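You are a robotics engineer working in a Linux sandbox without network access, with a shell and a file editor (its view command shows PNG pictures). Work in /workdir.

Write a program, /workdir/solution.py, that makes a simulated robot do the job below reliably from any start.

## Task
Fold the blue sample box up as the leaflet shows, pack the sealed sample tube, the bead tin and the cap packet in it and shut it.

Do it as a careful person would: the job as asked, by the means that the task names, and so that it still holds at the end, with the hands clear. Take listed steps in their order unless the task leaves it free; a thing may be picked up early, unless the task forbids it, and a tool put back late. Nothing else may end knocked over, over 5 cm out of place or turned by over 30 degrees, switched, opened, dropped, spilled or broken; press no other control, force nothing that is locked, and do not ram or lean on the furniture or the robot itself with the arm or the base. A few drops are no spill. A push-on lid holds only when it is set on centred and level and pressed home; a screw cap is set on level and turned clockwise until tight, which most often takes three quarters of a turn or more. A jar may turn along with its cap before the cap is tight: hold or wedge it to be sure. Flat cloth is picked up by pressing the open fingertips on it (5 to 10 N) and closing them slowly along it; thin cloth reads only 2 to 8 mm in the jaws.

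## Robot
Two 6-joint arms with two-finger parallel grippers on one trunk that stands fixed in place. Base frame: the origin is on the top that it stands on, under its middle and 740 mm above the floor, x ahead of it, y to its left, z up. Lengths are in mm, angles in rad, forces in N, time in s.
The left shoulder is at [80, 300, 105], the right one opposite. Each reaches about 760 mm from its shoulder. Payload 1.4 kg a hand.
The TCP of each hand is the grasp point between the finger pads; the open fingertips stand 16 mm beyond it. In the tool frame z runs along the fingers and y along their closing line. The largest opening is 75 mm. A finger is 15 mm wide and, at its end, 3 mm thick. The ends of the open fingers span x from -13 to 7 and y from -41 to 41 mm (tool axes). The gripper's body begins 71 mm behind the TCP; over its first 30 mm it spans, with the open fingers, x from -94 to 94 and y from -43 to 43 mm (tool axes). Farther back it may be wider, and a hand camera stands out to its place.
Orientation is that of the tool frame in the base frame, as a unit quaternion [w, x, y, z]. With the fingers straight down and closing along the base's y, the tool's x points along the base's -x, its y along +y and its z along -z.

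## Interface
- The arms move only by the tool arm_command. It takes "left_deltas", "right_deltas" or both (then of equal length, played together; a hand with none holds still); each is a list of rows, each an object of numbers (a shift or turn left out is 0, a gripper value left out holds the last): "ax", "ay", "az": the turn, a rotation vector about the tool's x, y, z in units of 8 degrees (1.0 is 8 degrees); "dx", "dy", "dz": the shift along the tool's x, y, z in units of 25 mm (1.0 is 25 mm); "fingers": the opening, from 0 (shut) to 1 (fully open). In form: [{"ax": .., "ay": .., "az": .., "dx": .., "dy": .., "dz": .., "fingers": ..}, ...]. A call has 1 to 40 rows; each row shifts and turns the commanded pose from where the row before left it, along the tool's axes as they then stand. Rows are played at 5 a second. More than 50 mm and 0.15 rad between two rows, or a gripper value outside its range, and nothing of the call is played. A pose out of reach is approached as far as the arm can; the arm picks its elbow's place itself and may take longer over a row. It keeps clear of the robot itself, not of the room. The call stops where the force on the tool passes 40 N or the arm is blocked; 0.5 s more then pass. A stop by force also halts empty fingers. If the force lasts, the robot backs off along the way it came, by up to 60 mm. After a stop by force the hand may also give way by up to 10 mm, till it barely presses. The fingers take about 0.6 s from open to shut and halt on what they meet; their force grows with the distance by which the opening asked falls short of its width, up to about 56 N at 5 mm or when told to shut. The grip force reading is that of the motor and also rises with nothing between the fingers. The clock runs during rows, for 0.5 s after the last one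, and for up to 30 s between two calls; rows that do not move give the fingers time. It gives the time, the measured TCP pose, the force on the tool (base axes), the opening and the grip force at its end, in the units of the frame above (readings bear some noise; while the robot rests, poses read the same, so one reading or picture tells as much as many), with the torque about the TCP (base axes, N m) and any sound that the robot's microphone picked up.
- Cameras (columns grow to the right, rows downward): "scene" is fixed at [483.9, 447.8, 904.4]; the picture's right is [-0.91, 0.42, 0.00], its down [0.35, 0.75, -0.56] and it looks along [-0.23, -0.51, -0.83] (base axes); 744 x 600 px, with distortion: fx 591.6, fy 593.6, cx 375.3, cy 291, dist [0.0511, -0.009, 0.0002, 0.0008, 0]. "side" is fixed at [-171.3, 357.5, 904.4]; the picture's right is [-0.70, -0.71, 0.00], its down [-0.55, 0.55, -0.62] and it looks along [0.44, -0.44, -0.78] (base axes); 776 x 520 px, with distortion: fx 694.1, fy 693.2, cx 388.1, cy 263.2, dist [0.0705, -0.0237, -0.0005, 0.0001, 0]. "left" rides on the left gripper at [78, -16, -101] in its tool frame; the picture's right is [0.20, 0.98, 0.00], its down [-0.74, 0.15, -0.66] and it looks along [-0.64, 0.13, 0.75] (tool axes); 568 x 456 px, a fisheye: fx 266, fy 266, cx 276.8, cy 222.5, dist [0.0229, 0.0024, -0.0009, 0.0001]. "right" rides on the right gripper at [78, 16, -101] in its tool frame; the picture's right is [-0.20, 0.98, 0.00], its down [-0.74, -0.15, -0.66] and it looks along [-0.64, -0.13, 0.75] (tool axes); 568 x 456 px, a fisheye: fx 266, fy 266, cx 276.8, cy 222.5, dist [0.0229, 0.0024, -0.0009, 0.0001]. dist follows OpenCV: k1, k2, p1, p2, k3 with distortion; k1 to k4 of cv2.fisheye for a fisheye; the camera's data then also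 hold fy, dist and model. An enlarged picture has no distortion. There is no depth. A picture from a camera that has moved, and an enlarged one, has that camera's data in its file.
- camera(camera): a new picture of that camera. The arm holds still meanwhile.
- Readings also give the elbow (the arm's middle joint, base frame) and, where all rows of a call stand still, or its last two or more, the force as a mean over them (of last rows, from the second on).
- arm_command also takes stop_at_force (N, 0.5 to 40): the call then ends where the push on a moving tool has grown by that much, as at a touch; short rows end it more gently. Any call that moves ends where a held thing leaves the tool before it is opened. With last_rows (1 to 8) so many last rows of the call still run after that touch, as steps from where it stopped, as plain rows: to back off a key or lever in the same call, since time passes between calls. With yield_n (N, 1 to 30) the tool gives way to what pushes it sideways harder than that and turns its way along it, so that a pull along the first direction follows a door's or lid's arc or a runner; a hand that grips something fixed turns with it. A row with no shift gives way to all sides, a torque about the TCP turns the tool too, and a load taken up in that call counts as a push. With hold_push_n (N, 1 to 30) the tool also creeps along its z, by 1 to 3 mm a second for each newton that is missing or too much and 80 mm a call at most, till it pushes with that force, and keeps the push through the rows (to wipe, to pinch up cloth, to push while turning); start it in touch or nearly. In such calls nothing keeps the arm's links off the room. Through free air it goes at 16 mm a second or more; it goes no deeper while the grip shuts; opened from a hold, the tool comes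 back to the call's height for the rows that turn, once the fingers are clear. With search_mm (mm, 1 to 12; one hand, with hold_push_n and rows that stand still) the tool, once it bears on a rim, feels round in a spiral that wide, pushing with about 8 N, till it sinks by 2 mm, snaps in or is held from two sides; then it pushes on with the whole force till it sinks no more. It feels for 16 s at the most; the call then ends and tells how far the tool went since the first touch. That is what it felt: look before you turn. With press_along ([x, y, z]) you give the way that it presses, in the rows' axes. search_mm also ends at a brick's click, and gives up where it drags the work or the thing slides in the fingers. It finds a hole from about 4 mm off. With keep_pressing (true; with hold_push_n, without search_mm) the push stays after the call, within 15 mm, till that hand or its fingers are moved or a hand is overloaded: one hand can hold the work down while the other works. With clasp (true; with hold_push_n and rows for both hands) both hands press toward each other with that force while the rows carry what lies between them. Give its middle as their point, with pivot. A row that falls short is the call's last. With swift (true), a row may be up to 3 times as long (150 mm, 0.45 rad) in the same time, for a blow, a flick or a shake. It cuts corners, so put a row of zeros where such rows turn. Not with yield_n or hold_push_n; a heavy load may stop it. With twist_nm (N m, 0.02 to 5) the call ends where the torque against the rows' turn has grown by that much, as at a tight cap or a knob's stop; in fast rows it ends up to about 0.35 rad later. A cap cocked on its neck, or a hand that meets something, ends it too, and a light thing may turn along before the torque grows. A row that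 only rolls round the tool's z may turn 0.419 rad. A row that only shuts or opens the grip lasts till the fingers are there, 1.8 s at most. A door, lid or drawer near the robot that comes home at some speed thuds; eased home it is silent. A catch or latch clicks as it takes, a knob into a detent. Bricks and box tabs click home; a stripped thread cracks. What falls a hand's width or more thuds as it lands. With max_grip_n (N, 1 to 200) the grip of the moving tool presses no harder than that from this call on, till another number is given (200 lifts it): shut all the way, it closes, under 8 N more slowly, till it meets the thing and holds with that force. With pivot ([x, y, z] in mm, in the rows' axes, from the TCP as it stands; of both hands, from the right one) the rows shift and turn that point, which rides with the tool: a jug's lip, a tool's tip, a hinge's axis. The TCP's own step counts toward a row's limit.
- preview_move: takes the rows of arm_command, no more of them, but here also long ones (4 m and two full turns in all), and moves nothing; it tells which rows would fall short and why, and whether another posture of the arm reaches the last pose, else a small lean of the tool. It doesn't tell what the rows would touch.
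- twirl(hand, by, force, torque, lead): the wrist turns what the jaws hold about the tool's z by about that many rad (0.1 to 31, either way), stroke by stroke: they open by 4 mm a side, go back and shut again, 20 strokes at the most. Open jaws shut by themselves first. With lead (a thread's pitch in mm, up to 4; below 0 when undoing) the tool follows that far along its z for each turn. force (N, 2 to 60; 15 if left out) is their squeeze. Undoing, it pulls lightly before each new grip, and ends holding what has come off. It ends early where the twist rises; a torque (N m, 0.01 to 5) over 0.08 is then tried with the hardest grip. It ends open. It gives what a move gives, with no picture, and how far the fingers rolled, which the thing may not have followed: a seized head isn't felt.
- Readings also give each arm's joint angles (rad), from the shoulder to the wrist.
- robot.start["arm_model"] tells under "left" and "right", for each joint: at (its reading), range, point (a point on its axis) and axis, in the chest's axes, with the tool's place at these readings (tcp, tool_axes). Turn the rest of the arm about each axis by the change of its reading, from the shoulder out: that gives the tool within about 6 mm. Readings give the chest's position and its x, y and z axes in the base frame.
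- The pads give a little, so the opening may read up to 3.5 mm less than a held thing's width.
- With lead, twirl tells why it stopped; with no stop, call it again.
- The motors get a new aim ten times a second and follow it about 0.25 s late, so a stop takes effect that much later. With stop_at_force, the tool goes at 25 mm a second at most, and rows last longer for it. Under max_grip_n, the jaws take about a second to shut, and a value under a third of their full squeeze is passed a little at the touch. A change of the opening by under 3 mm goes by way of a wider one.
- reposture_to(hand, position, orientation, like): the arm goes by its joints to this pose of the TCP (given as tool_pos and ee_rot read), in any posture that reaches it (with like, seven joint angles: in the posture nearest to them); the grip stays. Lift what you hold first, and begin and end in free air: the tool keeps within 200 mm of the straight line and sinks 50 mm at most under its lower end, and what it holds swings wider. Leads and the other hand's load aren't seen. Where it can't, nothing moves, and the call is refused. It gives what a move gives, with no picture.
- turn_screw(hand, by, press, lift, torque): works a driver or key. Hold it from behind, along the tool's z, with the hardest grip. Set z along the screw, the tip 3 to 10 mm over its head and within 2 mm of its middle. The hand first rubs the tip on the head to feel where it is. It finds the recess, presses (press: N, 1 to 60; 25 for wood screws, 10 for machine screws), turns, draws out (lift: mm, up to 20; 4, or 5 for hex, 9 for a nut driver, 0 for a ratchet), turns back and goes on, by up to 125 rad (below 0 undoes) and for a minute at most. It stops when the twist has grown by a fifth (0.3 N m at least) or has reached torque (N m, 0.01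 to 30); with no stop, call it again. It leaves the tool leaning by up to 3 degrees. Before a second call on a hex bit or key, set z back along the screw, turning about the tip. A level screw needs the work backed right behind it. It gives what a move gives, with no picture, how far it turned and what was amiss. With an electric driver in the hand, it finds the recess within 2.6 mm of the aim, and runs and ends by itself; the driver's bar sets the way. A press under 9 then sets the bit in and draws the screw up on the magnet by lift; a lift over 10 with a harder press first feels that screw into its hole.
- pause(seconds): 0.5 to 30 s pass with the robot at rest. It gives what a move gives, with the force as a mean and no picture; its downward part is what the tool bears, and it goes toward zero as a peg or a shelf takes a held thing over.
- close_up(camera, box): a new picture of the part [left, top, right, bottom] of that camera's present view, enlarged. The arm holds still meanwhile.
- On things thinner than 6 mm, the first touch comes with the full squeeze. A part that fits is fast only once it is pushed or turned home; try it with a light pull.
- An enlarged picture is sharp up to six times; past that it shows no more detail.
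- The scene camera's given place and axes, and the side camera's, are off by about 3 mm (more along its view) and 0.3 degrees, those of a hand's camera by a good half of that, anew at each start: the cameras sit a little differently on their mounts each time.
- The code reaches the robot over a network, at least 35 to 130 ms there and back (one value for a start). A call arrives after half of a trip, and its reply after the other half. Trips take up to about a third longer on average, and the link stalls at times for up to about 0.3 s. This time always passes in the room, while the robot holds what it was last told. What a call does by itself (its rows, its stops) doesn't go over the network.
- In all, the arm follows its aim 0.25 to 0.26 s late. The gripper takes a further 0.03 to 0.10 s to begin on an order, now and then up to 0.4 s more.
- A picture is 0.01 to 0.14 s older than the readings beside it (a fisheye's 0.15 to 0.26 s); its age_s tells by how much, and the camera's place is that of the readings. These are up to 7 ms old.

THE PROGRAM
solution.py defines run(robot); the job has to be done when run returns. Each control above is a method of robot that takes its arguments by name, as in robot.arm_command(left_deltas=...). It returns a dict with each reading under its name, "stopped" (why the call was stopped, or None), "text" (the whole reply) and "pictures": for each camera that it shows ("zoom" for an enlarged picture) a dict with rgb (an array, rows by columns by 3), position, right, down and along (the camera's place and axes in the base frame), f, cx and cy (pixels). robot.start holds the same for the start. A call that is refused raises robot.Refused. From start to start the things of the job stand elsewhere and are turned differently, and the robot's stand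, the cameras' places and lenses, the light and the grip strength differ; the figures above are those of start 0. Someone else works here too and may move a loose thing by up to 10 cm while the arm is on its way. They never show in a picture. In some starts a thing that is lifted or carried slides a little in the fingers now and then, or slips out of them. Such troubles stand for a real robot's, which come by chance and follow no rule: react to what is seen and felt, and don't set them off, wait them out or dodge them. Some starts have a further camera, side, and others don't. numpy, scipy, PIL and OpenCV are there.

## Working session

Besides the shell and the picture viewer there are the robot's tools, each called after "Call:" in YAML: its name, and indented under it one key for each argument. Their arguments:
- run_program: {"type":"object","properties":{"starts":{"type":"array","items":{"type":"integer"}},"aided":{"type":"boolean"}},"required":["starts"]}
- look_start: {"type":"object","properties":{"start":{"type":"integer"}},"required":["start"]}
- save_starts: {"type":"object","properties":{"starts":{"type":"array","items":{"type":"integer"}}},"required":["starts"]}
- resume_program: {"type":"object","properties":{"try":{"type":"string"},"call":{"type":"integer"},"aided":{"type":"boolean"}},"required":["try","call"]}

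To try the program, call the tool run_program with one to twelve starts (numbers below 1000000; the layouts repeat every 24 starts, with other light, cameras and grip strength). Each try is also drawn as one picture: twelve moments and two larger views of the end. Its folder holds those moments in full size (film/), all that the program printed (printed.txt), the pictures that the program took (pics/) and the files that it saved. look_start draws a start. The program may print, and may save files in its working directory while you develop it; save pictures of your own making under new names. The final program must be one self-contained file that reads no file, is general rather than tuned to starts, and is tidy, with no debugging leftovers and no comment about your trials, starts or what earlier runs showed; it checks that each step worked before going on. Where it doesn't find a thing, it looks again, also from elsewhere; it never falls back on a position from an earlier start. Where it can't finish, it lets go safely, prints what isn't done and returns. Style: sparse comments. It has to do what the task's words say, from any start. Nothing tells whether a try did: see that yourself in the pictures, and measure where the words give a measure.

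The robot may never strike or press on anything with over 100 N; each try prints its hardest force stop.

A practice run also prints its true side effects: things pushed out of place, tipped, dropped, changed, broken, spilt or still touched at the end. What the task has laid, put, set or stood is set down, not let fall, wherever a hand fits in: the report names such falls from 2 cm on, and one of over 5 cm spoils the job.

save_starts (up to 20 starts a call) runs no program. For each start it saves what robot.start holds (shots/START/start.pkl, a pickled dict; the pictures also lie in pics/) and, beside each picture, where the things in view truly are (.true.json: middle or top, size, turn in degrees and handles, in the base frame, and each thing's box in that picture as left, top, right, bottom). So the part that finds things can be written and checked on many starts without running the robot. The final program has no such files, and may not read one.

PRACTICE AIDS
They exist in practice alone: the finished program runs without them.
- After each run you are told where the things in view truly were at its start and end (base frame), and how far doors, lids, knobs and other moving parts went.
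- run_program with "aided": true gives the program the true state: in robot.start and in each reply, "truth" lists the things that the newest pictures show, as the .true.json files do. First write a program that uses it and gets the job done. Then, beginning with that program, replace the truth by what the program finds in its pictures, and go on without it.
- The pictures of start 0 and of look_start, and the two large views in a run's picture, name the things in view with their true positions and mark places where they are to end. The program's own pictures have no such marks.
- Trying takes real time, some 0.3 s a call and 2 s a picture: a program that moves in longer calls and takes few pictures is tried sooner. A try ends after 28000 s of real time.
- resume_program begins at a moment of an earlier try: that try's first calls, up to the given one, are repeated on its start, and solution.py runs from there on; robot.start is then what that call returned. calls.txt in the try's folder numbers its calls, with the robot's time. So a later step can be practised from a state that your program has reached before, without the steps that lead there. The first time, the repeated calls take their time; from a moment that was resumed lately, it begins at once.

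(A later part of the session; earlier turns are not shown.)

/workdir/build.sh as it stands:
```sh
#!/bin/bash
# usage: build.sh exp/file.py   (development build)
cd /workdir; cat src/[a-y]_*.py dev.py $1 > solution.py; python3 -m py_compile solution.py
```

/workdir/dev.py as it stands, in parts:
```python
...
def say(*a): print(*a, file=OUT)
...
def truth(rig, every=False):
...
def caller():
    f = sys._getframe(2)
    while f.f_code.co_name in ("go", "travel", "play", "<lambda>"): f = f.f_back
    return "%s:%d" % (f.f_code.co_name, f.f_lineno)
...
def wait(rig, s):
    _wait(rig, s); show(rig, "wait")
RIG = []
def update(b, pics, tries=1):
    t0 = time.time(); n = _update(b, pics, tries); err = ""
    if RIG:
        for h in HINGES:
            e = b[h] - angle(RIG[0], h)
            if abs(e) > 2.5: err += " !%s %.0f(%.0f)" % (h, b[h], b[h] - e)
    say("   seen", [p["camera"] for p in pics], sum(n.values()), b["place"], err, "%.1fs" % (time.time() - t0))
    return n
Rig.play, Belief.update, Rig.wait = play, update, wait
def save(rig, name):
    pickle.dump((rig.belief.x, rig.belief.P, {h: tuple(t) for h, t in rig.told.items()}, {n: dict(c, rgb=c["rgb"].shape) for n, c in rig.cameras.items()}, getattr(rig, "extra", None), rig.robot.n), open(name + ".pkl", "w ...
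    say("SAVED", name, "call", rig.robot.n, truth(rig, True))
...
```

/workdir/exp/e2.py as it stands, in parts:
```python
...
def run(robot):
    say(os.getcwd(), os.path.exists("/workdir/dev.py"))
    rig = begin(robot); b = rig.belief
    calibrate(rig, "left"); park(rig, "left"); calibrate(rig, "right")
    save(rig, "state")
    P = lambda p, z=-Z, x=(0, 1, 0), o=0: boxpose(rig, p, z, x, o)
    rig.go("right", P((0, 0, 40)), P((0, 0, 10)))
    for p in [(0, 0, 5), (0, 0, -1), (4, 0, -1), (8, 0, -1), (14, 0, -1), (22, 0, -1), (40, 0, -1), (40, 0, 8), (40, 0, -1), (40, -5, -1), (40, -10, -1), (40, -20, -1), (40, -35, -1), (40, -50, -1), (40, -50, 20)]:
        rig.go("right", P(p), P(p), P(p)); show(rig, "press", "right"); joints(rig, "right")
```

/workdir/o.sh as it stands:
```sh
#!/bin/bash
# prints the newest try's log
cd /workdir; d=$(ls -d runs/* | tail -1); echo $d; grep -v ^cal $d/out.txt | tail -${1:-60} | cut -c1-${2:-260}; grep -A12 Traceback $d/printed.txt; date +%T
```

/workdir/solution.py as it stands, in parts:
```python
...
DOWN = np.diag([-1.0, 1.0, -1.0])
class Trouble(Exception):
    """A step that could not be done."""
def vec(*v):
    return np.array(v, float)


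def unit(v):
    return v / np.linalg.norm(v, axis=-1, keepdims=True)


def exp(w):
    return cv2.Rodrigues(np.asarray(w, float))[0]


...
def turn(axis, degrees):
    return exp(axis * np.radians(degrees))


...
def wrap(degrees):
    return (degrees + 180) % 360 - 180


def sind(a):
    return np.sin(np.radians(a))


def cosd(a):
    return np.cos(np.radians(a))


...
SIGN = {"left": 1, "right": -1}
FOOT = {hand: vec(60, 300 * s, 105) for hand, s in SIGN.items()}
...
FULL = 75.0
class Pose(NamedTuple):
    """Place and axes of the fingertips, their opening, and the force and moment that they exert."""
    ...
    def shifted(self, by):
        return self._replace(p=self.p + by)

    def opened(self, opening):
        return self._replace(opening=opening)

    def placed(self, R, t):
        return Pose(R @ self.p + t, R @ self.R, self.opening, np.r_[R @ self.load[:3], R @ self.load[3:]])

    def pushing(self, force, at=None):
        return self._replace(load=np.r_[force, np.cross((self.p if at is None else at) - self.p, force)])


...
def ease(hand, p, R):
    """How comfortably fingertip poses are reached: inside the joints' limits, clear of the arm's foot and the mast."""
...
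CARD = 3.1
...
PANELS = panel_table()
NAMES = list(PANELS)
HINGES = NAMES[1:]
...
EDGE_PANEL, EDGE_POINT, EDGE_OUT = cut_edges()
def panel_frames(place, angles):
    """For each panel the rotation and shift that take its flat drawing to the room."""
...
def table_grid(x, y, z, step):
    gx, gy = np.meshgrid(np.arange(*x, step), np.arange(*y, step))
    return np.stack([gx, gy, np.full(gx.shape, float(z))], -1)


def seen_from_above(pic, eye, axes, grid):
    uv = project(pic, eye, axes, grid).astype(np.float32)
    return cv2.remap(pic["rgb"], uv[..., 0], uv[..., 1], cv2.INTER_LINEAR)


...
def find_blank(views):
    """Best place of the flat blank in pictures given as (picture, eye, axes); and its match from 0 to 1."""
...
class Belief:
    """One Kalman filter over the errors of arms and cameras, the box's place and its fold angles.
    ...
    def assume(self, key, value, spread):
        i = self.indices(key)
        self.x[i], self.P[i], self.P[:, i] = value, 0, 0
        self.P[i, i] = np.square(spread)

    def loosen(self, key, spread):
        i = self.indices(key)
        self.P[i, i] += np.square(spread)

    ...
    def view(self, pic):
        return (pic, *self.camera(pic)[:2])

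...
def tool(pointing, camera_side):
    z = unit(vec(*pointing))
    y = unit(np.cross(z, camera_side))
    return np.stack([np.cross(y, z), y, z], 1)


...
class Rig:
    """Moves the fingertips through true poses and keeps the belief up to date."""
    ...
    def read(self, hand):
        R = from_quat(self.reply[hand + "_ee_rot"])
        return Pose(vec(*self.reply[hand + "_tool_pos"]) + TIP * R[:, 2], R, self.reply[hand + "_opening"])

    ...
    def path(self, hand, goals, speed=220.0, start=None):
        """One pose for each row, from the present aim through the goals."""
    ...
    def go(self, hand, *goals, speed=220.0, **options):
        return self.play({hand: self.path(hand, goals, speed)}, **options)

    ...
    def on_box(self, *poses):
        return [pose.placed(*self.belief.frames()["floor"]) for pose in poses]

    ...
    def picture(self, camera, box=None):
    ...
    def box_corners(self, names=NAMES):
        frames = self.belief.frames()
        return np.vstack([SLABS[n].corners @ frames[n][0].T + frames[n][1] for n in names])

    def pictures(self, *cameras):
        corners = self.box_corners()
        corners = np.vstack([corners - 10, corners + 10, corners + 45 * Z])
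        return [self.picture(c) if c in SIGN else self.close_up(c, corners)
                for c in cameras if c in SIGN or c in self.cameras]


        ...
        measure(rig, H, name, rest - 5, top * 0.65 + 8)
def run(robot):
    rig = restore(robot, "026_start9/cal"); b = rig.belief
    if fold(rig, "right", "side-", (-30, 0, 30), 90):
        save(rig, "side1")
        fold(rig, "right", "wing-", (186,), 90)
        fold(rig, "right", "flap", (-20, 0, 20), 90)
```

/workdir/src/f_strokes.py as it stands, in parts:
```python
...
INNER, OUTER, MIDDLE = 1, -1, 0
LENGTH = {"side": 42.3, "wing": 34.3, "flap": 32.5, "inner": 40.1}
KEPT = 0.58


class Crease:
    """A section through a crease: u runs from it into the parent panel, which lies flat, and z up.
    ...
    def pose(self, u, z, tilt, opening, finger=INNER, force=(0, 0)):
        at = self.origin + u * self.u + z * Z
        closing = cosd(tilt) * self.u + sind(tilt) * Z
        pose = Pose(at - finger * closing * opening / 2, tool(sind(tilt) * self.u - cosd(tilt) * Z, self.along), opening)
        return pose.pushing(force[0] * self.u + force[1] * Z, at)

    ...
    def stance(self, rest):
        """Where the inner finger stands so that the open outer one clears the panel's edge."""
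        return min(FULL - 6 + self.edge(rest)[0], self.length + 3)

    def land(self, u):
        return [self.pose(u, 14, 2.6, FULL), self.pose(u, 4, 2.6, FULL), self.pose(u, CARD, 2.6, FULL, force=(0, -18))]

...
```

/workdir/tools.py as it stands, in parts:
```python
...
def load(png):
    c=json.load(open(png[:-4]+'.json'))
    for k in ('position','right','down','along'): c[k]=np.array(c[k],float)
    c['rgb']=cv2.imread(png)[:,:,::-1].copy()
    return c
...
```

Call:
resume_program:
  try: "026_start9"
  call: 8
  aided: true

```text
start 9: the program crashed; ended at 58 s after 28 calls; force stops 0; side effects: none; picture: runs/030_start9/film.png
truly, at the start (base frame, mm): blue sample box middle [269.0, -196.0, 2.0], turned -176.0 degrees; sealed sample tube middle [282.0, 241.0, 21.0], turned -37.0 degrees; blue sample box inside top [269.0, -197.0, 3.0], turned -176.0 degrees; bead tin middle [191.0, 189.0, 18.0], turned -37.0 degrees; cap packet middle [258.0, 139.0, 18.0], turned -33.0 degrees; blue sample box left back ear middle [377.0, -279.0, 2.0], turned to 0.0 degrees (shut 90.0, open 0.0); blue sample box left lid wing middle [374.0, -368.0, 2.0], turned to 0.0 degrees (shut 90.0, open 0.0); blue sample box left side middle [372.0, -189.0, 2.0], turned to 0.0 degrees (shut 90.0, open 0.0); blue sample box back wall middle [275.0, -286.0, 2.0], turned to -0.0 degrees (shut 90.0, open 0.0); blue sample box lid middle [281.0, -372.0, 2.0], turned to 0.0 degrees (shut 90.0, open 0.0); sample board middle [251.0, 200.0, 7.0], turned -37.0 degrees; blue sample box lid flap middle [286.0, -452.0, 2.0], turned to 0.0 degrees (shut 90.0, open 0.0); blue sample box left front ear middle [365.0, -96.0, 2.0], turned to -0.0 degrees (shut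 90.0, open 0.0); blue sample box right lid wing middle [188.0, -380.0, 2.0], turned to 0.0 degrees (shut 90.0, open 0.0); blue sample box right back ear middle [172.0, -292.0, 2.0], turned to 0.0 degrees (shut 90.0, open 0.0); blue sample box front wall middle [263.0, -105.0, 2.0], turned to -0.0 degrees (shut 90.0, open 0.0)
truly, at the end (base frame, mm): blue sample box middle [276.0, -197.0, 2.0], turned -176.0 degrees; sealed sample tube middle [282.0, 241.0, 21.0], turned -37.0 degrees; blue sample box inside top [276.0, -198.0, 3.0], turned -176.0 degrees; bead tin middle [191.0, 189.0, 18.0], turned -37.0 degrees; cap packet middle [258.0, 139.0, 18.0], turned -33.0 degrees; blue sample box left side middle [367.0, -191.0, 21.0], turned to 63.2 degrees (shut 90.0, open 0.0); blue sample box left back ear middle [372.0, -281.0, 21.0], turned to 0.2 degrees (shut 90.0, open 0.0); blue sample box left front ear middle [361.0, -98.0, 21.0], turned to 0.0 degrees (shut 90.0, open 0.0); blue sample box back wall middle [281.0, -287.0, 2.0], turned to 0.1 degrees (shut 90.0, open 0.0); blue sample box front wall middle [270.0, -106.0, 2.0], turned to 0.0 degrees (shut 90.0, open 0.0); blue sample box wall top middle [268.0, -81.0, 2.0], turned to 0.0 degrees (shut 90.0, open 0.0); blue sample box inner wall middle [267.0, -57.0, 2.0], turned to 0.0 degrees (shut 90.0, open 0.0); blue sample box right side middle [173.0, -203.0, 2.0], turned to 0.1 degrees (shut 90.0, open 0.0); blue sample box left lid wing middle [380.0, -369.0, 2.0], turned to 0.0 degrees (shut 90.0, open 0.0); blue sample box lid middle [287.0, -373.0, 2.0], turned to -0.2 degrees (shut 90.0, open 0.0); blue sample box right back ear middle [179.0, -293.0, 2.0], turned to 0.1 degrees (shut 90.0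, open 0.0)
truly, parts that move: blue sample box left back ear turns from 90 (shut) to 0 (open) degrees: 0 at the start, 0 to 0.3 on the way, 0.2 at the end; blue sample box left lid wing turns from 90 (shut) to 0 (open) degrees: 0 at the start, 0 to 0 on the way, 0 at the end; blue sample box left side turns from 90 (shut) to 0 (open) degrees: 0 at the start, 0 to 118.2 on the way, 63.2 at the end; blue sample box back wall turns from 90 (shut) to 0 (open) degrees: -0 at the start, -0 to 0.2 on the way, 0.1 at the end; blue sample box lid turns from 90 (shut) to 0 (open) degrees: 0 at the start, -0.2 to 0 on the way, -0.2 at the end; blue sample box lid flap turns from 90 (shut) to 0 (open) degrees: 0 at the start, 0 to 0 on the way, 0 at the end; blue sample box left front ear turns from 90 (shut) to 0 (open) degrees: -0 at the start, -0 to -0 on the way, 0 at the end; blue sample box right lid wing turns from 90 (shut) to 0 (open) degrees: 0 at the start, 0 to 0 on the way, 0 at the end
Traceback (most recent call last):
  File "solution.py", line 898, in run
    if fold(rig, "right", "side-", (-30, 0, 30), 90):
       ~~~~^^^^^^^^^^^^^^^^^^^^^^^^^^^^^^^^^^^^^^^^^
  File "solution.py", line 895, in fold
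    measure(rig, H, name, rest - 5, top * 0.65 + 8)
    ~~~~~~~^^^^^^^^^^^^^^^^^^^^^^^^^^^^^^^^^^^^^^^^
  File "solution.py", line 870, in measure
    t0 = time.time(); a, sc = b.scan(pics, name, np.arange(lo, hi, 2.0)); say("scan", a, sc, time.time() - t0)
                              ~~~~~~^^^^^^^^^^^^^^^^^^^^^^^^^^^^^^^^^^^^
  File "solution.py", line 578, in scan
    return angles[scores.argmax()], scores.max()
                  ~~~~~~~~~~~~~^^
ValueError: attempt to get argmax of an empty sequence
```

```bash
cd /workdir && ./o.sh 200 170 | grep -v "seen\|scan\|o7[45].[0-9] g0 *$"
```

```text
runs/030_start9
variants [(0.49, (-30, 1)), (0.12, (-30, -1)), (0.51, (0, 1)), (0.24, (0, -1)), (0.5, (30, 1)), (0.37, (30, -1))]
15.6 #10 fold:881 |r [-91.5 -0.2 54.3] d[ 0.8 -0.2 -0.7] r[-0.2 0. -0. ] F[1 0 0] o74.9 g0 box 269 -196 -176 z2 t0  
22.0 #14 fold:887 |r [-83.4 2.9 5.3] d[ 2.6 2.9 -6.5] r[ 0.7 -0.6 -0.4] F[ 1 -2 32] o63.4 g14 box 271 -196 -176 z1 t0 side-=30  
top 29.991204439600807 short 1.257980277181268
24.0 #15 fold:894 |r [-91.7 0.3 55.1] d[1.9 0.3 0.1] r[ 0.2 -0.1 -0.1] F[ 1 1 -1] o74.4 g0 box 271 -196 -176 z2 t0 side-=9  
measured side- 9.5 9.0
27.1 #19 fold:883 |r [-92.7 0.2 -1.8] d[-0.8 0.2 -3.2] r[ 0.3 -0. -0.1] F[ 5 -1 23] o73.9 g0  
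32.5 #20 fold:887 |r [-74.4 2.4 10.5] d[ 2.9 2.4 -7.7] r[ 0.6 -0.9 -0.4] F[-1 0 23] o53.0 g6 box 272 -196 -176 z2 t0 side-=66  
top 69.4543115428221 short 1.8410410510409676
36.1 #21 wait  
38.6 #22 fold:894 |r [-92.8 -0.3 55.1] d[ 1.1 -0.3 0.1] r[ 0.1 -0. -0. ] F[ 2 0 -2] o74.4 g0 side-=35  
measured side- 34.8 34.6
41.5 #26 fold:883 |r [-84.6 -1.4 -1.7] d[ 1. -1.5 -3.1] r[ 0.1 -0.1 -0.1] F[ 4 -2 25] o73.9 g0  
46.6 #27 fold:887 |r [-57.3 1.2 1.1] d[ 12.3 1.2 -10.5] r[-0. -2.8 -0.4] F[ 3 -5 30] o28.1 g5 box 273 -196 -176 z1 t0 side-=118  
top 88.83369999218577 short 18.14142086255316
48.6 #28 fold:894 |r [-94.5 1.5 55.5] d[1.1 1.5 0.5] r[-0. 0.2 -0.1] F[1 1 0] o74.6 g0 box 274 -197 -176 z2 t0 side-=63  
measured side- 63.6 63.2
55.5 #33 wait  
58.1 #34 fold:894 |r [-72.4 0.6 55.8] d[1.3 0.6 0.8] r[-0.1 -0. -0.3] F[1 0 0] o74.9 g0 box 276 -197 -176 z2 t0  
Traceback (most recent call last):
  File "solution.py", line 898, in run
    if fold(rig, "right", "side-", (-30, 0, 30), 90):
       ~~~~^^^^^^^^^^^^^^^^^^^^^^^^^^^^^^^^^^^^^^^^^
  File "solution.py", line 895, in fold
    measure(rig, H, name, rest - 5, top * 0.65 + 8)
    ~~~~~~~^^^^^^^^^^^^^^^^^^^^^^^^^^^^^^^^^^^^^^^^
  File "solution.py", line 870, in measure
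15:15:06
```

```bash
cd /workdir && python3 - <<'E'
s=open('src/f_strokes.py').read()
i=s.index("    def land")
s=s[:i]+'''    def tilt(self, pose):
        return np.degrees(np.arcsin(pose.R[:, 2] @ self.u))

    def land(self, u):
        return [self.pose(u, 14, 2.6, FULL), self.pose(u, 4, 2.6, FULL), self.pose(u, CARD, 2.6, FULL, force=(0, -14))]

    def lever(self, u, rest):
        """The fingers squeeze the panel's edge toward the parent and lever it up, so that it does not slide on them."""
        poses, depth, angle = [], self.edge(rest)[1] + 0.3, rest
        while True:
            du, dz = vec(u, CARD) - self.edge(angle)
            tilt = np.degrees(np.arctan2(dz, du) + np.arcsin(depth / np.hypot(du, dz)))
            poses.append(self.pose(u, CARD, tilt, du * cosd(tilt) + dz * sind(tilt) - 2, force=(0, -PRESS)))
            if tilt < -31.5 or angle + tilt > 44:
                return poses, angle
            angle += 3

    def carry(self, u, first, first_tilt, peak):
        """The outer finger pushes the raised panel over and presses it toward the parent."""
        poses = []
        for angle in np.linspace(first, peak, 2 + int((peak - first) / 6)):
            du, dz = vec(u, CARD) - self.edge(angle)
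            tilt = np.degrees(np.arctan2(dz + 0.45 * self.length * sind(angle), du - 0.45 * self.length * cosd(angle)))
            tilt = max(tilt, -33, first_tilt - 0.62 * (angle - first))
            if angle + tilt < 90:
                opening = du * cosd(tilt) + dz * sind(tilt)
            else:
                opening = (u * sind(angle) + CARD / 2 * (1 + cosd(angle))) / sind(angle + tilt)
            poses.append(self.pose(u, CARD, tilt, opening - 2, force=(0, -PRESS)))
        return poses

    def leave(self, u, last):
        tilt = self.tilt(last)
        return [self.pose(u, CARD, tilt, max(last.opening + 10, 45), force=(0, -16)),
                self.pose(u, CARD, tilt * 0.7, FULL, force=(0, -12)), self.pose(u, 4, tilt * 0.6, FULL),
                self.pose(u, 12, tilt / 2, FULL), self.pose(u, 55, 0, FULL)]


def from_end(end, lean):
    """Axes of a hand that leans in over the front (-1) or back (1) end of the box, its camera outward."""
    return tool((0, -end * sind(lean), -cosd(lean)), end * Y)


def holding_down(y, lean, opening):
    R = from_end(np.sign(y), lean)
    low = vec(0, y, CARD + 6 * sind(lean))
    return [Pose(low - 55 * R[:, 2], R, opening), Pose(low + 10 * Z, R, opening), Pose(low + 1.5 * Z, R, opening),
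            Pose(low, R, opening).pushing(-PRESS * Z)]


def ear_sweep(frames, name, first, peak):
    """Shut fingers go round the ear's crease and push the ear before them."""
    end = np.sign(PANELS[name][1][1])
    R, height, reach = from_end(end, 25), 20.0, 28 if end > 0 else 33
    fingers = np.array([(x, y * (2 + 0.21 * h), -h) for h in range(0, 33, 2) for x in (6, -5 - h) for y in (-1, 1)]) @ R.T
    side_R, side_t = frames[PANELS[name][0]]
    poses = []
    for angle in np.linspace(first, peak, 2 + int((peak - first) / 9)):
        F = side_R @ turn(PANELS[name][2], angle)
        inward, along = F[:, 2], end * F[:, 1]
        touch = side_R @ vec(int(name[-1] + "1") * (80 + height), end * 65.7, CARD / 2) + side_t + reach * along
        depth = np.where(fingers[:, 2] < 43 - height, fingers @ inward, -99)
        weights = np.exp((depth - depth.max()) / 2.5)
        slide = weights @ (fingers @ along) / weights.sum()
        poses.append(Pose(touch - (depth.max() + CARD / 2) * inward - slide * along, R, 0))
    return poses


def front_sweep(frames, flip, last_tilt):
    """One finger gets under the inner wall, raises the front wall and rolls the rest over it; the two then pinch it home."""
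    crease = Crease("front", 0, flip)
    crease.origin += 9 * crease.along
    R, t = frames["inner"]
    edge = R @ vec(0, -159, 0) + t
    under = edge[1] + 69 + 0.42 * edge[2] - 2
    start = [crease.pose(under - 16, 45, 35, 0), crease.pose(under - 14, 8, 35, 0), crease.pose(under - 10, 3, 35, 0)]
    up = [crease.pose(-radius * cosd(angle), 2 + radius * sind(angle), 35 - angle / 9, 30 * np.clip(angle / 40 - 1, 0, 1))
          for angle in np.arange(0.7, 92, 3) for radius in [np.interp(angle, (0, 30), (-under, 72))]]
    over = [crease.pose(3.3 - 28 * cosd(angle), 45 + 28 * sind(angle), np.interp(angle, (100, 165), (24, last_tilt)),
                        np.interp(angle, (100, 140), (32, 42))) for angle in np.arange(100, 171, 7)]
    down = [crease.pose(u, z, last_tilt, opening) for u, z, opening in ((30.5, 44, 39), (30, 38, 35), (30, 32, 33), (29, 27, 32),
                                                                         (27, 23, 30))]
    pinch = [crease.pose(-2, 20, last_tilt * opening / 30, opening, OUTER) for opening in (26, 23, 20, 17, 14, 11)]
    return start, up, over + down, pinch + [crease.pose(3.35, 20, 0, 0, MIDDLE)] * 4
'''
s=s.replace("KEPT = 0.58\n","KEPT = 0.58\nPRESS = 20.0\n")
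open('src/f_strokes.py','w').write(s)
E
cat > src/e_site.py <<'E'


# ---------------------------------------------------------------- where to put the box

def greenness(rgb):
    r, g, b = np.moveaxis(rgb.astype(np.float32), -1, 0)
    return (g > 1.12 * r + 3) & (g > 1.04 * b + 2)


def reach(places, plan):
    """For each place of the box, how easily the hands reach the plan's poses, which are given in the box's frame."""
    R = Rotation.from_rotvec(np.radians(places[:, 2:]) * Z).as_matrix()
    worst = np.full(len(places), np.inf)
    for hand, poses in plan.items():
        p = np.einsum("nij,kj->nki", R, np.array([pose.p for pose in poses])) + (places * (1, 1, 0))[:, None]
        worst = np.minimum(worst, ease(hand, p, R[:, None] @ np.array([pose.R for pose in poses])).min(1))
    return worst


class Site:
    """The room on the table: the green board and cloth are in the way, and so is what lies far ahead."""
    CORNER, STEP = vec(-300, -700), 4.0

    def __init__(self, views, farthest):
        grid = table_grid((self.CORNER[0], 700), (self.CORNER[1], 700), 10, self.STEP)
        green = np.zeros(grid.shape[:2], np.uint8)
        for pic, eye, axes in views:
            steep = np.linalg.norm(grid[..., :2] - eye[:2], axis=-1) < 1.8 * eye[2]
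            green |= cv2.morphologyEx((greenness(seen_from_above(pic, eye, axes, grid)) & steep).astype(np.uint8),
                                      cv2.MORPH_OPEN, np.ones((3, 3), np.uint8))
        self.clearance = cv2.distanceTransform(1 - green, cv2.DIST_L2, 5) * self.STEP
        self.farthest = max(400.0, farthest)

    def crowding(self, places, folds):
        """For each place, by how many millimetres the box comes too near to something."""
        frames = panel_frames((0, 0, 0), folds)
        outline = np.array([frames[NAMES[n]][0] @ p + frames[NAMES[n]][1] for n, p in zip(EDGE_PANEL[::5], EDGE_POINT[::5])])
        c, s = cosd(places[:, 2:]), sind(places[:, 2:])
        x = places[:, :1] + c * outline[:, 0] - s * outline[:, 1]
        y = places[:, 1:2] + s * outline[:, 0] + c * outline[:, 1]
        room = map_coordinates(self.clearance, [(y - self.CORNER[1]) / self.STEP, (x - self.CORNER[0]) / self.STEP],
                               order=1, mode="nearest")
        posts = np.min([np.hypot(x - post[0], y - post[1]) for post in (*FOOT.values(), (0, 0))], axis=0)
        return (np.maximum(20 - room, 0).max(1) + np.where(outline[:, 2] > 6, np.maximum(70 - posts, 0), 0).max(1)
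                + 0.15 * np.maximum(x - self.farthest, 0).max(1) + 0.15 * np.maximum(np.abs(y) - 440, 0).max(1))

    def routes(self, start, goal, folds):
        """Ways from one place to another, each with how crowded it is."""
        swing = wrap(goal[2] - start[2])
        share = np.linspace(0, 1, 13)[:, None]
        for turned in [swing] + [swing - 360 * np.sign(swing)] * int(abs(swing) > 140):
            line = start + share * vec(*(goal - start)[:2], turned)
            for bulge in [vec(x, y, 0) for x in (0, -35, 35) for y in (0, -35, 35)]:
                route = line + np.sin(np.pi * share) * bulge
                yield route, self.crowding(route, folds).mean() + np.abs(bulge).sum() / 100
E
cat > src/g_fold.py <<'E'


# ---------------------------------------------------------------- folding

SIDES = ("side+", "side-")


class Folder:
    """Finds the blank, moves it about the table and makes it up into a box."""

    def __init__(self, robot):
        self.rig = Rig(robot)
        self.belief = self.rig.belief
        self.near = self.far = self.site = None

    def shape(self):
        return panel_frames((0, 0, 0), self.belief["folds"])

    def move(self, hand, poses, **options):
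        return self.rig.go(hand, *self.rig.on_box(*poses), **options)

    def travel(self, hand, pose, height=70.0):
        return self.rig.travel({hand: self.rig.on_box(pose)[0]}, height)

    def park(self, hand):
        self.rig.travel({hand: Pose(vec(300, 330 * SIGN[hand], 150), DOWN, FULL)}, 120)

    # ------------------------------------------------------------ seeing

    def survey(self):
        rig, belief = self.rig, self.belief
        pics = [dict(pic, camera=name, grippers={h: rig.read(h) for h in SIGN})
                for name, pic in rig.robot.start["pictures"].items()]
        fixed = [pic for pic in pics if pic["camera"] not in SIGN]
        place, match = find_blank([belief.view(pic) for pic in fixed])
        belief.assume("place", place, [12, 12, 3])
        for pic in fixed:
            belief.update([pic], 4)
        self.near, self.far = ("left", "right") if belief["place"][1] > 0 else ("right", "left")
        for hand in (self.far, self.near):
            pics += self.calibrate(hand)
            if hand == self.far:
                self.park(hand)
        self.site = Site([belief.view(pic) for pic in pics], rig.box_corners()[:, 0].max())

    def calibrate(self, hand):
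        """Looks at the blank from several postures, which tells how the arm and its camera are off."""
        middle = vec(max(self.belief["place"][0], 250), self.belief["place"][1], 0)
        out = unit((middle - FOOT[hand]) * (1, 1, 0))
        spare = max(0, np.linalg.norm(middle - FOOT[hand]) - 400)
        pics = []
        for back, forward, sideways, roll, height in ((0, 0, 0, 0, 100), (30, 20, 25, 45, 80), (30, 10, -25, -45, 80),
                                                      (0, 5, 0, 0, 60)):
            R = turn(np.cross(out, Z), forward + min(spare / 5, 20)) @ turn(out, sideways) @ turn(Z, roll) @ tool(-Z, -out)
            self.rig.go(hand, Pose(middle - (back + spare / 3) * out + height * Z, R, FULL))
            pics.append(self.rig.picture(hand))
            self.belief.update(pics[-1:], 5)
        return pics

    def look(self, cameras, moved=(3, 3, 1), **ranges):
        """Finds the box again after it may have moved; ranges give the least and most angle of panels that were bent."""
        belief = self.belief
        belief.loosen("place", moved)
        pics = self.rig.pictures(*cameras)
        if ranges:
            x, P = belief.x.copy(), belief.P.copy()
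            for name, (low, high) in ranges.items():
                belief.assume(name, (low + high) / 2, 0.01)
            belief.update(pics, 3)
            found = {name: belief.scan(pics, name, np.arange(low, high + 2, 2.0))[0] for name, (low, high) in ranges.items()}
            x[belief.at["place"]] = belief["place"]
            belief.x, belief.P = x, P
            for name, angle in found.items():
                belief.assume(name, angle, 2)
        return belief.update(pics, 3)

    # ------------------------------------------------------------ moving the box

    def station(self, plans, squared=False):
        """Brings the box to where one of the plans can be played, and returns that plan's key.

        A squared box lies with its lid away from the far arm, as the work of two hands needs it.
        """
        upright = 90 - 90 * SIGN[self.near]
        for _ in range(5):
            here, folds = self.belief["place"].copy(), self.belief["folds"]
            flat = max(self.belief[side] for side in SIDES) < 60
            if flat:
                places = [here + (x, y, 0) for x in range(-90, 181, 15) for y in range(-120, 121, 15)]
            else:
                places = [(x, y * SIGN[self.near], upright + a) for x in range(200, 331, 13) for y in range(70, 281, 14)
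                          for a in range(-45, 46, 15)]
            places = np.array([here, *places])
            askew = np.abs(wrap(places[:, 2] - upright))
            costs = (self.site.crowding(places, folds) / 6 + np.linalg.norm(places[:, :2] - here[:2], axis=1) / 150
                     + np.abs(wrap(places[:, 2] - here[2])) / 150 + np.maximum(places[:, 0] - 320, 0) / 10)
            if not flat:
                costs += askew / 60 + np.abs(places[:, 0] - 250) / 100 + squared * np.maximum(askew - 18, 0) / 4
                costs += np.abs(places[:, 1]) / 200
            costs[0] -= 2.5
            chosen = np.union1d([0], np.argsort(costs)[:700])
            margins = np.array([reach(places[chosen], plan) for plan in plans.values()])
            totals = costs[chosen] + 60 * np.maximum(0.07 - margins, 0) - 5 * np.minimum(margins, 0.25)
            k, best = np.unravel_index(totals.argmin(), totals.shape)
            if chosen[best] == 0:
                break
            (self.drag if flat else self.carry)(places[chosen[best]])
        margins = [reach(self.belief["place"][None], plan)[0] for plan in plans.values()]
        if max(margins) < -0.02:
            raise Trouble("no place was found where the hands reach the box")
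        return list(plans)[int(np.argmax(margins))]

    def drag(self, goal):
        """Slides the flat blank under both fingertips."""
        here = self.belief["place"].copy()
        route = np.linspace(here, goal, 4)
        hand = self.near
        spots = [Pose(vec(x, y, CARD), tool(-Z, vec(cosd(a), sind(a), 0)), FULL)
                 for x in (-35, 0, 35) for y in (-70, -20, 30, 80, 130) for a in range(0, 360, 45)]
        spot = max(spots, key=lambda s: min(reach(route, {hand: [s]}).min(), 0.25) - np.linalg.norm(s.p - 45 * Y) / 1000)
        self.travel(hand, spot.shifted(30 * Z))
        first = self.rig.on_box(spot)[0]
        shift = vec(*(goal - here)[:2], 0)
        self.rig.go(hand, first.shifted(3 * Z), first.pushing(-7 * Z), speed=70)
        self.rig.go(hand, first.shifted(shift).pushing(-7 * Z + 2.5 * unit(shift)), first.shifted(shift + 3 * Z),
                    first.shifted(shift + 60 * Z), speed=90)
        self.belief.assume("place", goal, [10, 10, 4])
        self.look((hand, "scene", "side"))

    def grips(self):
        """Ways to pinch a standing wall from above."""
        frames = self.shape()
        for side in SIDES:
            if self.belief[side] > 60:
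                R, t = frames[side]
                s = int(side[-1] + "1")
                for flip in (1, -1):
                    for y in (-12, 8, 25):
                        yield Pose(R @ vec(s * 103, y * flip, CARD / 2) + t, tool(-s * R[:, 0], flip * Y), 0)

    def carry(self, goal):
        """Pinches a wall and slides the box toward the goal, as far as the arm can follow."""
        hand, best = self.near, None
        grips = list(self.grips())
        for route, crowding in self.site.routes(self.belief["place"].copy(), goal, self.belief["folds"]):
            for grip in grips:
                margins = np.minimum.accumulate(reach(route, {hand: [grip, grip.shifted(35 * Z)]}))
                count = int((margins > 0.03).sum())
                merit = count - crowding + 4 * min(margins[max(count - 1, 0)], 0.3)
                if count > 1 and (best is None or merit > best[0]):
                    best = merit, route[:count], grip
        if best is None:
            raise Trouble("the box cannot be taken hold of")
        _, route, grip = best
        self.travel(hand, grip.shifted(-38 * grip.R[:, 2]).opened(36))
        self.look((hand,))
        self.move(hand, [grip.opened(36), grip.opened(14), grip, grip, grip], speed=120)
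        held = [grip.placed(turn(Z, place[2]), vec(*place[:2], 0.5))
                for place in route + np.linspace(self.belief["place"] - route[0], 0, len(route))]
        loose = held[-1].opened(36)
        self.rig.go(hand, *held, held[-1], held[-1], loose, loose, loose.shifted(-45 * loose.R[:, 2]), speed=120)
        self.belief.assume("place", route[-1], [4, 4, 2])
        self.look((hand, "scene"))

    # ------------------------------------------------------------ the folds

    def bent(self, name):
        return self.belief[name] + (self.belief["rim"] if name == "inner" else 0)

    def stances(self, name, spots):
        plans = {}
        for at in spots:
            for flip in (1, -1):
                crease = Crease(name, at, flip)
                u = crease.stance(0)
                plans[name, at, flip] = {self.near: [crease.pose(u, 55, 0, FULL), crease.land(u)[1],
                                                     crease.pose(u, CARD, -33, 55), crease.pose(u, CARD, -33, 15)]}
        return plans

    def raise_panel(self, plans, wanted):
        """Bends one of the planned panels, stroke by stroke, till it rests at the wanted angle. Returns its name."""
        name, at, flip = self.station(plans)
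        crease, hand = Crease(name, at, flip), self.near
        self.travel(hand, crease.pose(crease.stance(self.bent(name)), 55, 0, FULL))
        self.look((hand,))
        for _ in range(8):
            rest = self.bent(name)
            if rest > wanted - 4:
                return name
            peak = self.stroke(hand, crease, rest, wanted / KEPT)
            if name == "inner":
                self.belief.assume("rim", rest / 2 + (peak - rest) / 8, 1)
            self.look((hand, "scene"), (4, 4, 1.5), **{name: (self.belief[name] - 6, max(rest, peak * 0.62) + 8)})
        raise Trouble(f"the panel {name} does not stay up")

    def stroke(self, hand, crease, rest, peak):
        """Bends a panel from its rest as far toward the peak as one grip allows. Returns how far that was at most."""
        u = crease.stance(rest)
        above, *down = crease.land(u)
        self.move(hand, [above])
        self.move(hand, down, speed=60)
        last, top, held = down[-1], rest, True
        if rest < 44:
            lever, top = crease.lever(u, rest)
            split = 9 if rest < 5 else 0
            for poses, grip in ((lever[:1] * 3 + lever[:split], 14), (lever[split:], 9)) if split else ((lever[:1] * 3 + lever, 9),):
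                self.move(hand, [pose.opened(0) for pose in poses], max_grip_n=grip)
                last = poses[-1]
                short = last.opening - self.rig.read(hand).opening
                held = short < 8 or top + crease.tilt(last) > 40
                if not held:
                    break
            u -= np.clip(short, -3, 6)
        if held and top + crease.tilt(last) > 40 and peak > top + 10:
            poses = crease.carry(u, top + 3, crease.tilt(last), min(peak, 153 if u < crease.length else 174))
            self.move(hand, poses, max_grip_n=200)
            last, top = poses[-1], peak
        if held:
            self.rig.wait(3 if top < 100 else 6)
        self.move(hand, crease.leave(u, last), speed=120, max_grip_n=200)
        return top

    def raise_sides(self):
        left = list(SIDES)
        while left:
            plans = {key: plan for side in left for key, plan in self.stances(side, (-40, -20, 0, 20, 40)).items()}
            left.remove(self.raise_panel(plans, 90))

    def hold_down(self, hand, poses):
        self.travel(hand, poses[0])
        self.look((hand,))
        self.move(hand, poses[1:2])
        self.move(hand, poses[2:], speed=60)

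    def let_go(self, hand, poses):
        self.move(hand, poses[-2::-1], speed=150)

    def turn_ears(self):
        jobs = (("hind", self.near, self.far, holding_down(-100, 25, FULL)),
                ("fore", self.far, self.near, holding_down(100, 25, FULL)))
        plan = {hand: [] for hand in SIGN}
        for ears, hand, holder, hold in jobs:
            plan[holder] += [hold[0], hold[2]]
            plan[hand] += [pose for tag in "+-" for pose in ear_sweep(self.shape(), ears + tag, -15, 160)[::5]]
        self.station({0: plan}, squared=True)
        for ears, hand, holder, hold in jobs:
            self.travel(hand, holding_down(-np.sign(hold[0].p[1]) * 100, 25, 0)[0].shifted(20 * Z))
            self.hold_down(holder, hold)
            for name in (ears + "+", ears + "-"):
                self.turn_ear(hand, name)
            self.let_go(holder, hold)

    def turn_ear(self, hand, name, wanted=92):
        peak = wanted / KEPT
        for _ in range(4):
            rest = self.belief[name]
            if rest > wanted - 6:
                return
            above = ear_sweep(self.shape(), name, rest - 16, peak)[0].shifted(35 * Z)
            self.move(hand, [above])
            if not rest > 20:
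                self.look((hand,), (2, 2, 1))
            poses = ear_sweep(self.shape(), name, rest - 16, peak)
            self.move(hand, poses, speed=100)
            self.rig.wait(5)
            back = ear_sweep(self.shape(), name, wanted - 16, peak)[::-2]
            self.move(hand, back + [back[-1].shifted(35 * Z)], speed=120)
            self.belief.loosen(PANELS[name][0], 2)
            self.look((hand, "scene"), (2, 2, 1), **{name: (rest - 5, 115)})
            peak = min(172, peak + (wanted - self.belief[name]) / KEPT)
        raise Trouble(f"the ear {name} does not stay in")

    def roll_front(self):
        self.raise_panel(self.stances("inner", (-12, 0, 12)), 22)
        hold = holding_down(30, 35, 36)
        plans = {}
        for flip in (1, -1):
            for tilt in (0, 6, 12):
                start, up, over, pinch = front_sweep(self.shape(), flip, tilt)
                plans[flip, tilt] = {self.near: [hold[0], hold[2]], self.far: [start[2], up[-1], over[-5], pinch[0]]}
        flip, tilt = self.station(plans, squared=True)
        self.hold_down(self.near, hold)
        self.travel(self.far, front_sweep(self.shape(), flip, tilt)[0][0])
        self.look((self.far,))
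        start, up, over, pinch = front_sweep(self.shape(), flip, tilt)
        self.move(self.far, start, speed=100)
        self.move(self.far, up, speed=60)
        self.move(self.far, over, speed=60)
        self.move(self.far, pinch, speed=60)
        self.move(self.far, [pinch[-1].opened(36)] * 2 + [pinch[-1].opened(36).shifted(50 * Z)])
        self.let_go(self.near, hold)
E
python3 - <<'E'
s=open('/workdir/dev.py').read()
i=s.index("def save(")
s=s[:i]+'''def save(job, name):
    rig = job.rig
    pickle.dump((rig.belief.x, rig.belief.P, {h: tuple(t) for h, t in rig.told.items()}, {n: dict(c, rgb=c["rgb"].shape) for n, c in rig.cameras.items()},
                 {k: v for k, v in vars(job).items() if k not in ("rig", "belief", "site")}, vars(job.site), rig.robot.n), open(name + ".pkl", "wb"))
    say("SAVED", name, "call", rig.robot.n, truth(rig, True))
class Counted:
    def __init__(self, robot): self.r, self.n, self.start = robot, 0, robot.start
    def __getattr__(self, k):
        f = getattr(self.r, k)
        if k == "Refused": return f
        def g(**a):
            self.n += 1
            return f(**a)
        return g
JOB = globals().get("Job", Folder)
def restore(robot, path):
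    x, P, told, cams, extra, site, n = pickle.load(open("/workdir/runs/" + path + ".pkl", "rb"))
    robot = Counted(robot); robot.n = n; robot.start = dict(robot.pause(seconds=0.5), pictures={n: dict(c, rgb=np.zeros(c["rgb"], np.uint8)) for n, c in cams.items()})
    job = JOB(robot); rig = job.rig; rig.belief.x, rig.belief.P, rig.told = x, P, {h: Pose(*t) for h, t in told.items()}
    vars(job).update(extra); job.site = Site.__new__(Site); vars(job.site).update(site)
    RIG[:] = [rig]; truth(rig)
    return job
def begin(robot):
    job = JOB(Counted(robot)); RIG[:] = [job.rig]
    return job
def steps(job, *names):
    for name in names:
        say("=====", name); getattr(job, name)(); save(job, name)
_station, _scan = Folder.station, Belief.scan
def station(job, plans, squared=False):
    t0 = time.time(); k = _station(job, plans, squared)
    say("station", k, job.belief["place"], "margin %.2f" % reach(job.belief["place"][None], plans[k])[0], "crowd %.0f" % job.site.crowding(job.belief["place"][None], job.belief["folds"])[0])
    return k
def scan(b, pics, name, angles):
    a, score = _scan(b, pics, name, angles); say("   scan", name, "%.0f..%.0f -> %.0f score %.0f" % (angles[0], angles[-1], a, score), "true", angle(RIG[0], name))
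    return a, score
Folder.station, Belief.scan = station, scan
'''
s=s.replace('("go", "travel", "play", "<lambda>")','("go", "travel", "play", "move", "<lambda>")')
open('/workdir/dev.py','w').write(s)
open('/workdir/exp/f1.py','w').write('''def run(robot):
    steps(begin(robot), "survey", "raise_sides", "turn_ears")
''')
open('/workdir/o.sh','w').write('''#!/bin/bash
# prints the newest try's log: o.sh [lines] [width] [run]
cd /workdir; d=${3:-$(ls -d runs/* | tail -1)}; echo $d; grep -v "calibrate:\\|^   seen.*\\]  [0-9.]*s$\\|F\\[ *-\\?[012] -\\?[012] -\\?[012]\\] o[0-9.]* g0 *$" $d/out.txt | tail -${1:-60} | cut -c1-${2:-200}; grep -A12 Traceback $d/printed.txt | tail -5; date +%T
''')
E
./build.sh exp/f1.py && cd tmp && python3 - <<'E'
import sys; sys.path.insert(0,'/workdir')
from solution import *
folds=np.zeros(14); 
for n in SIDES: folds[HINGES.index(n)]=90
folds[HINGES.index("rim")]=folds[HINGES.index("inner")]=12
fr=panel_frames((0,0,0),folds)
for p in ear_sweep(fr,"fore+",-16,160)[::2]: print(p.p,end=' ')
print()
for p in ear_sweep(fr,"hind-",-16,160)[::2]: print(p.p,end=' ')
print()
for part in front_sweep(fr,1,6):
    for p in part[::3]+part[-1:]:
        y=p.R[:,1]*np.sign(p.R[1,1]); print((p.p-y*p.opening/2),(p.p+y*p.opening/2)[1:],end=' | ')
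    print()
pl=np.array([(x,y,180) for x in (220,250,280) for y in (-140,-180,-220,-250)],float)
hold=holding_down(30,35,36)
for flip in (1,-1):
  for tilt in (0,6,12):
    s,u,o,p=front_sweep(fr,flip,tilt); print(flip,tilt,(reach(pl,{"left":[s[2],u[-1],o[-5],p[0]]})*100).astype(int))
print((reach(pl,{"right":hold})*100).astype(int))
for e,h,hh,hold in (("hind","right","left",holding_down(-100,25,75)),("fore","left","right",holding_down(100,25,75))):
    print(e,(reach(pl,{h:ear_sweep(fr,e+"+",-15,160)})*100).astype(int),(reach(pl,{h:ear_sweep(fr,e+"-",-15,160)})*100).astype(int),(reach(pl,{hh:hold})*100).astype(int))
E
```

```text
[100.7 -82.3  20. ] [ 89.7 -90.8  20. ] [  78.7 -103.8   20. ] [  68.5 -103.5   20. ] [ 60.2 -97.7  20. ] [ 53.4 -89.4  20.1] [ 48.6 -78.8  20.1] [ 46.8 -69.4  20.1] [ 49.  -59.7  20. ] [ 54.6 -51.1  20. ] [ 62.2 -42.1  20. ] 
[-99.3  77.5  20. ] [-89.9  85.8  20. ] [-80.4  99.1  20. ] [-71.5  99.5  20. ] [-64.3  94.8  20. ] [-58.2  87.8  20. ] [-53.6  78.8  20. ] [-51.6  70.9  20. ] [-53.1  62.6  20. ] [-57.7  55.   20. ] [-63.9  46.8  20. ] 
[  -9.  -166.5   45. ] [-166.5   45. ] | [  -9.  -160.5    3. ] [-160.5    3. ] | 
[  -9.  -150.3    3. ] [-150.3    3. ] | [  -9.  -146.3   15.2] [-146.3   15.2] | [  -9.  -140.6   26.2] [-140.6   26.2] | [  -9.  -133.4   35.8] [-133.4   35.8] | [  -9.  -126.7   45. ] [-126.7   45. ] | [  -9.  -123.    51.4] [-119.3   53.5] | [  -9.  -120.3   55.4] [-110.6   60.8] | [  -9.  -116.6   58.2] [-100.9   66.5] | [  -9.  -112.3   59.6] [-90.4  70.7] | [  -9.  -106.4   60.1] [-79.4  73.2] | [ -9.  -95.3  61.4] [-68.1  74. ] | [ -9.  -95.3  61.4] [-68.1  74. ] | 
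[ -9.  -90.1  59.6] [-60.8  72.6] | [ -9.  -86.7  57.4] [-51.3  69. ] | [ -9.  -84.7  53.2] [-43.6  62.2] | [ -9.  -80.6  48.4] [-38.9  53.2] | [ -9.  -73.8  34.3] [-39.  38.] | [ -9.  -71.8  19.9] [-42.  23.] | [ -9.  -71.8  19.9] [-42.  23.] | 
[ -9. -71.  20.] [-45.1  22.4] | [ -9. -71.  20.] [-54.  21.] | [ -9.  -65.7  20. ] [-65.7  20. ] | [ -9.  -65.7  20. ] [-65.7  20. ] | [ -9.  -65.7  20. ] [-65.7  20. ] | 
1 0 [ -4   4   4 -17 -13  -4   0 -26 -22 -12 -15 -41]
1 6 [ -4   4   5   3 -13  -4   2   6 -22 -12  -4  -7]
1 12 [ -4   4   6   4 -13  -4   2   6 -22 -12  -4   0]
-1 0 [ 23  14 -17 -46  22   7 -23 -64  16  -5 -44 -85]
-1 6 [ 23  22  19  -7  33  28   9 -25  34  22  -8 -46]
-1 12 [23 24 20 18 35 30 26 11 41 35 27 -8]
[45 35 12 -6 53 40 17  1 55 43 21  7]
hind [ -1  -3 -17 -38  12  10  -2 -22  27  25   6 -11] [59 40 22  9 58 41 25 13 57 42 27 17] [26 21 17 14 33 28 23 21 40 34 30 26]
fore [-3 -5 -7 -8  5  2  0 -1 13 10  7  5] [ 32  27  23  21  38  33  29   3  44  39  17 -19] [ 32  21  -1 -16  37  25   5  -8  41  28  10  -1]
```

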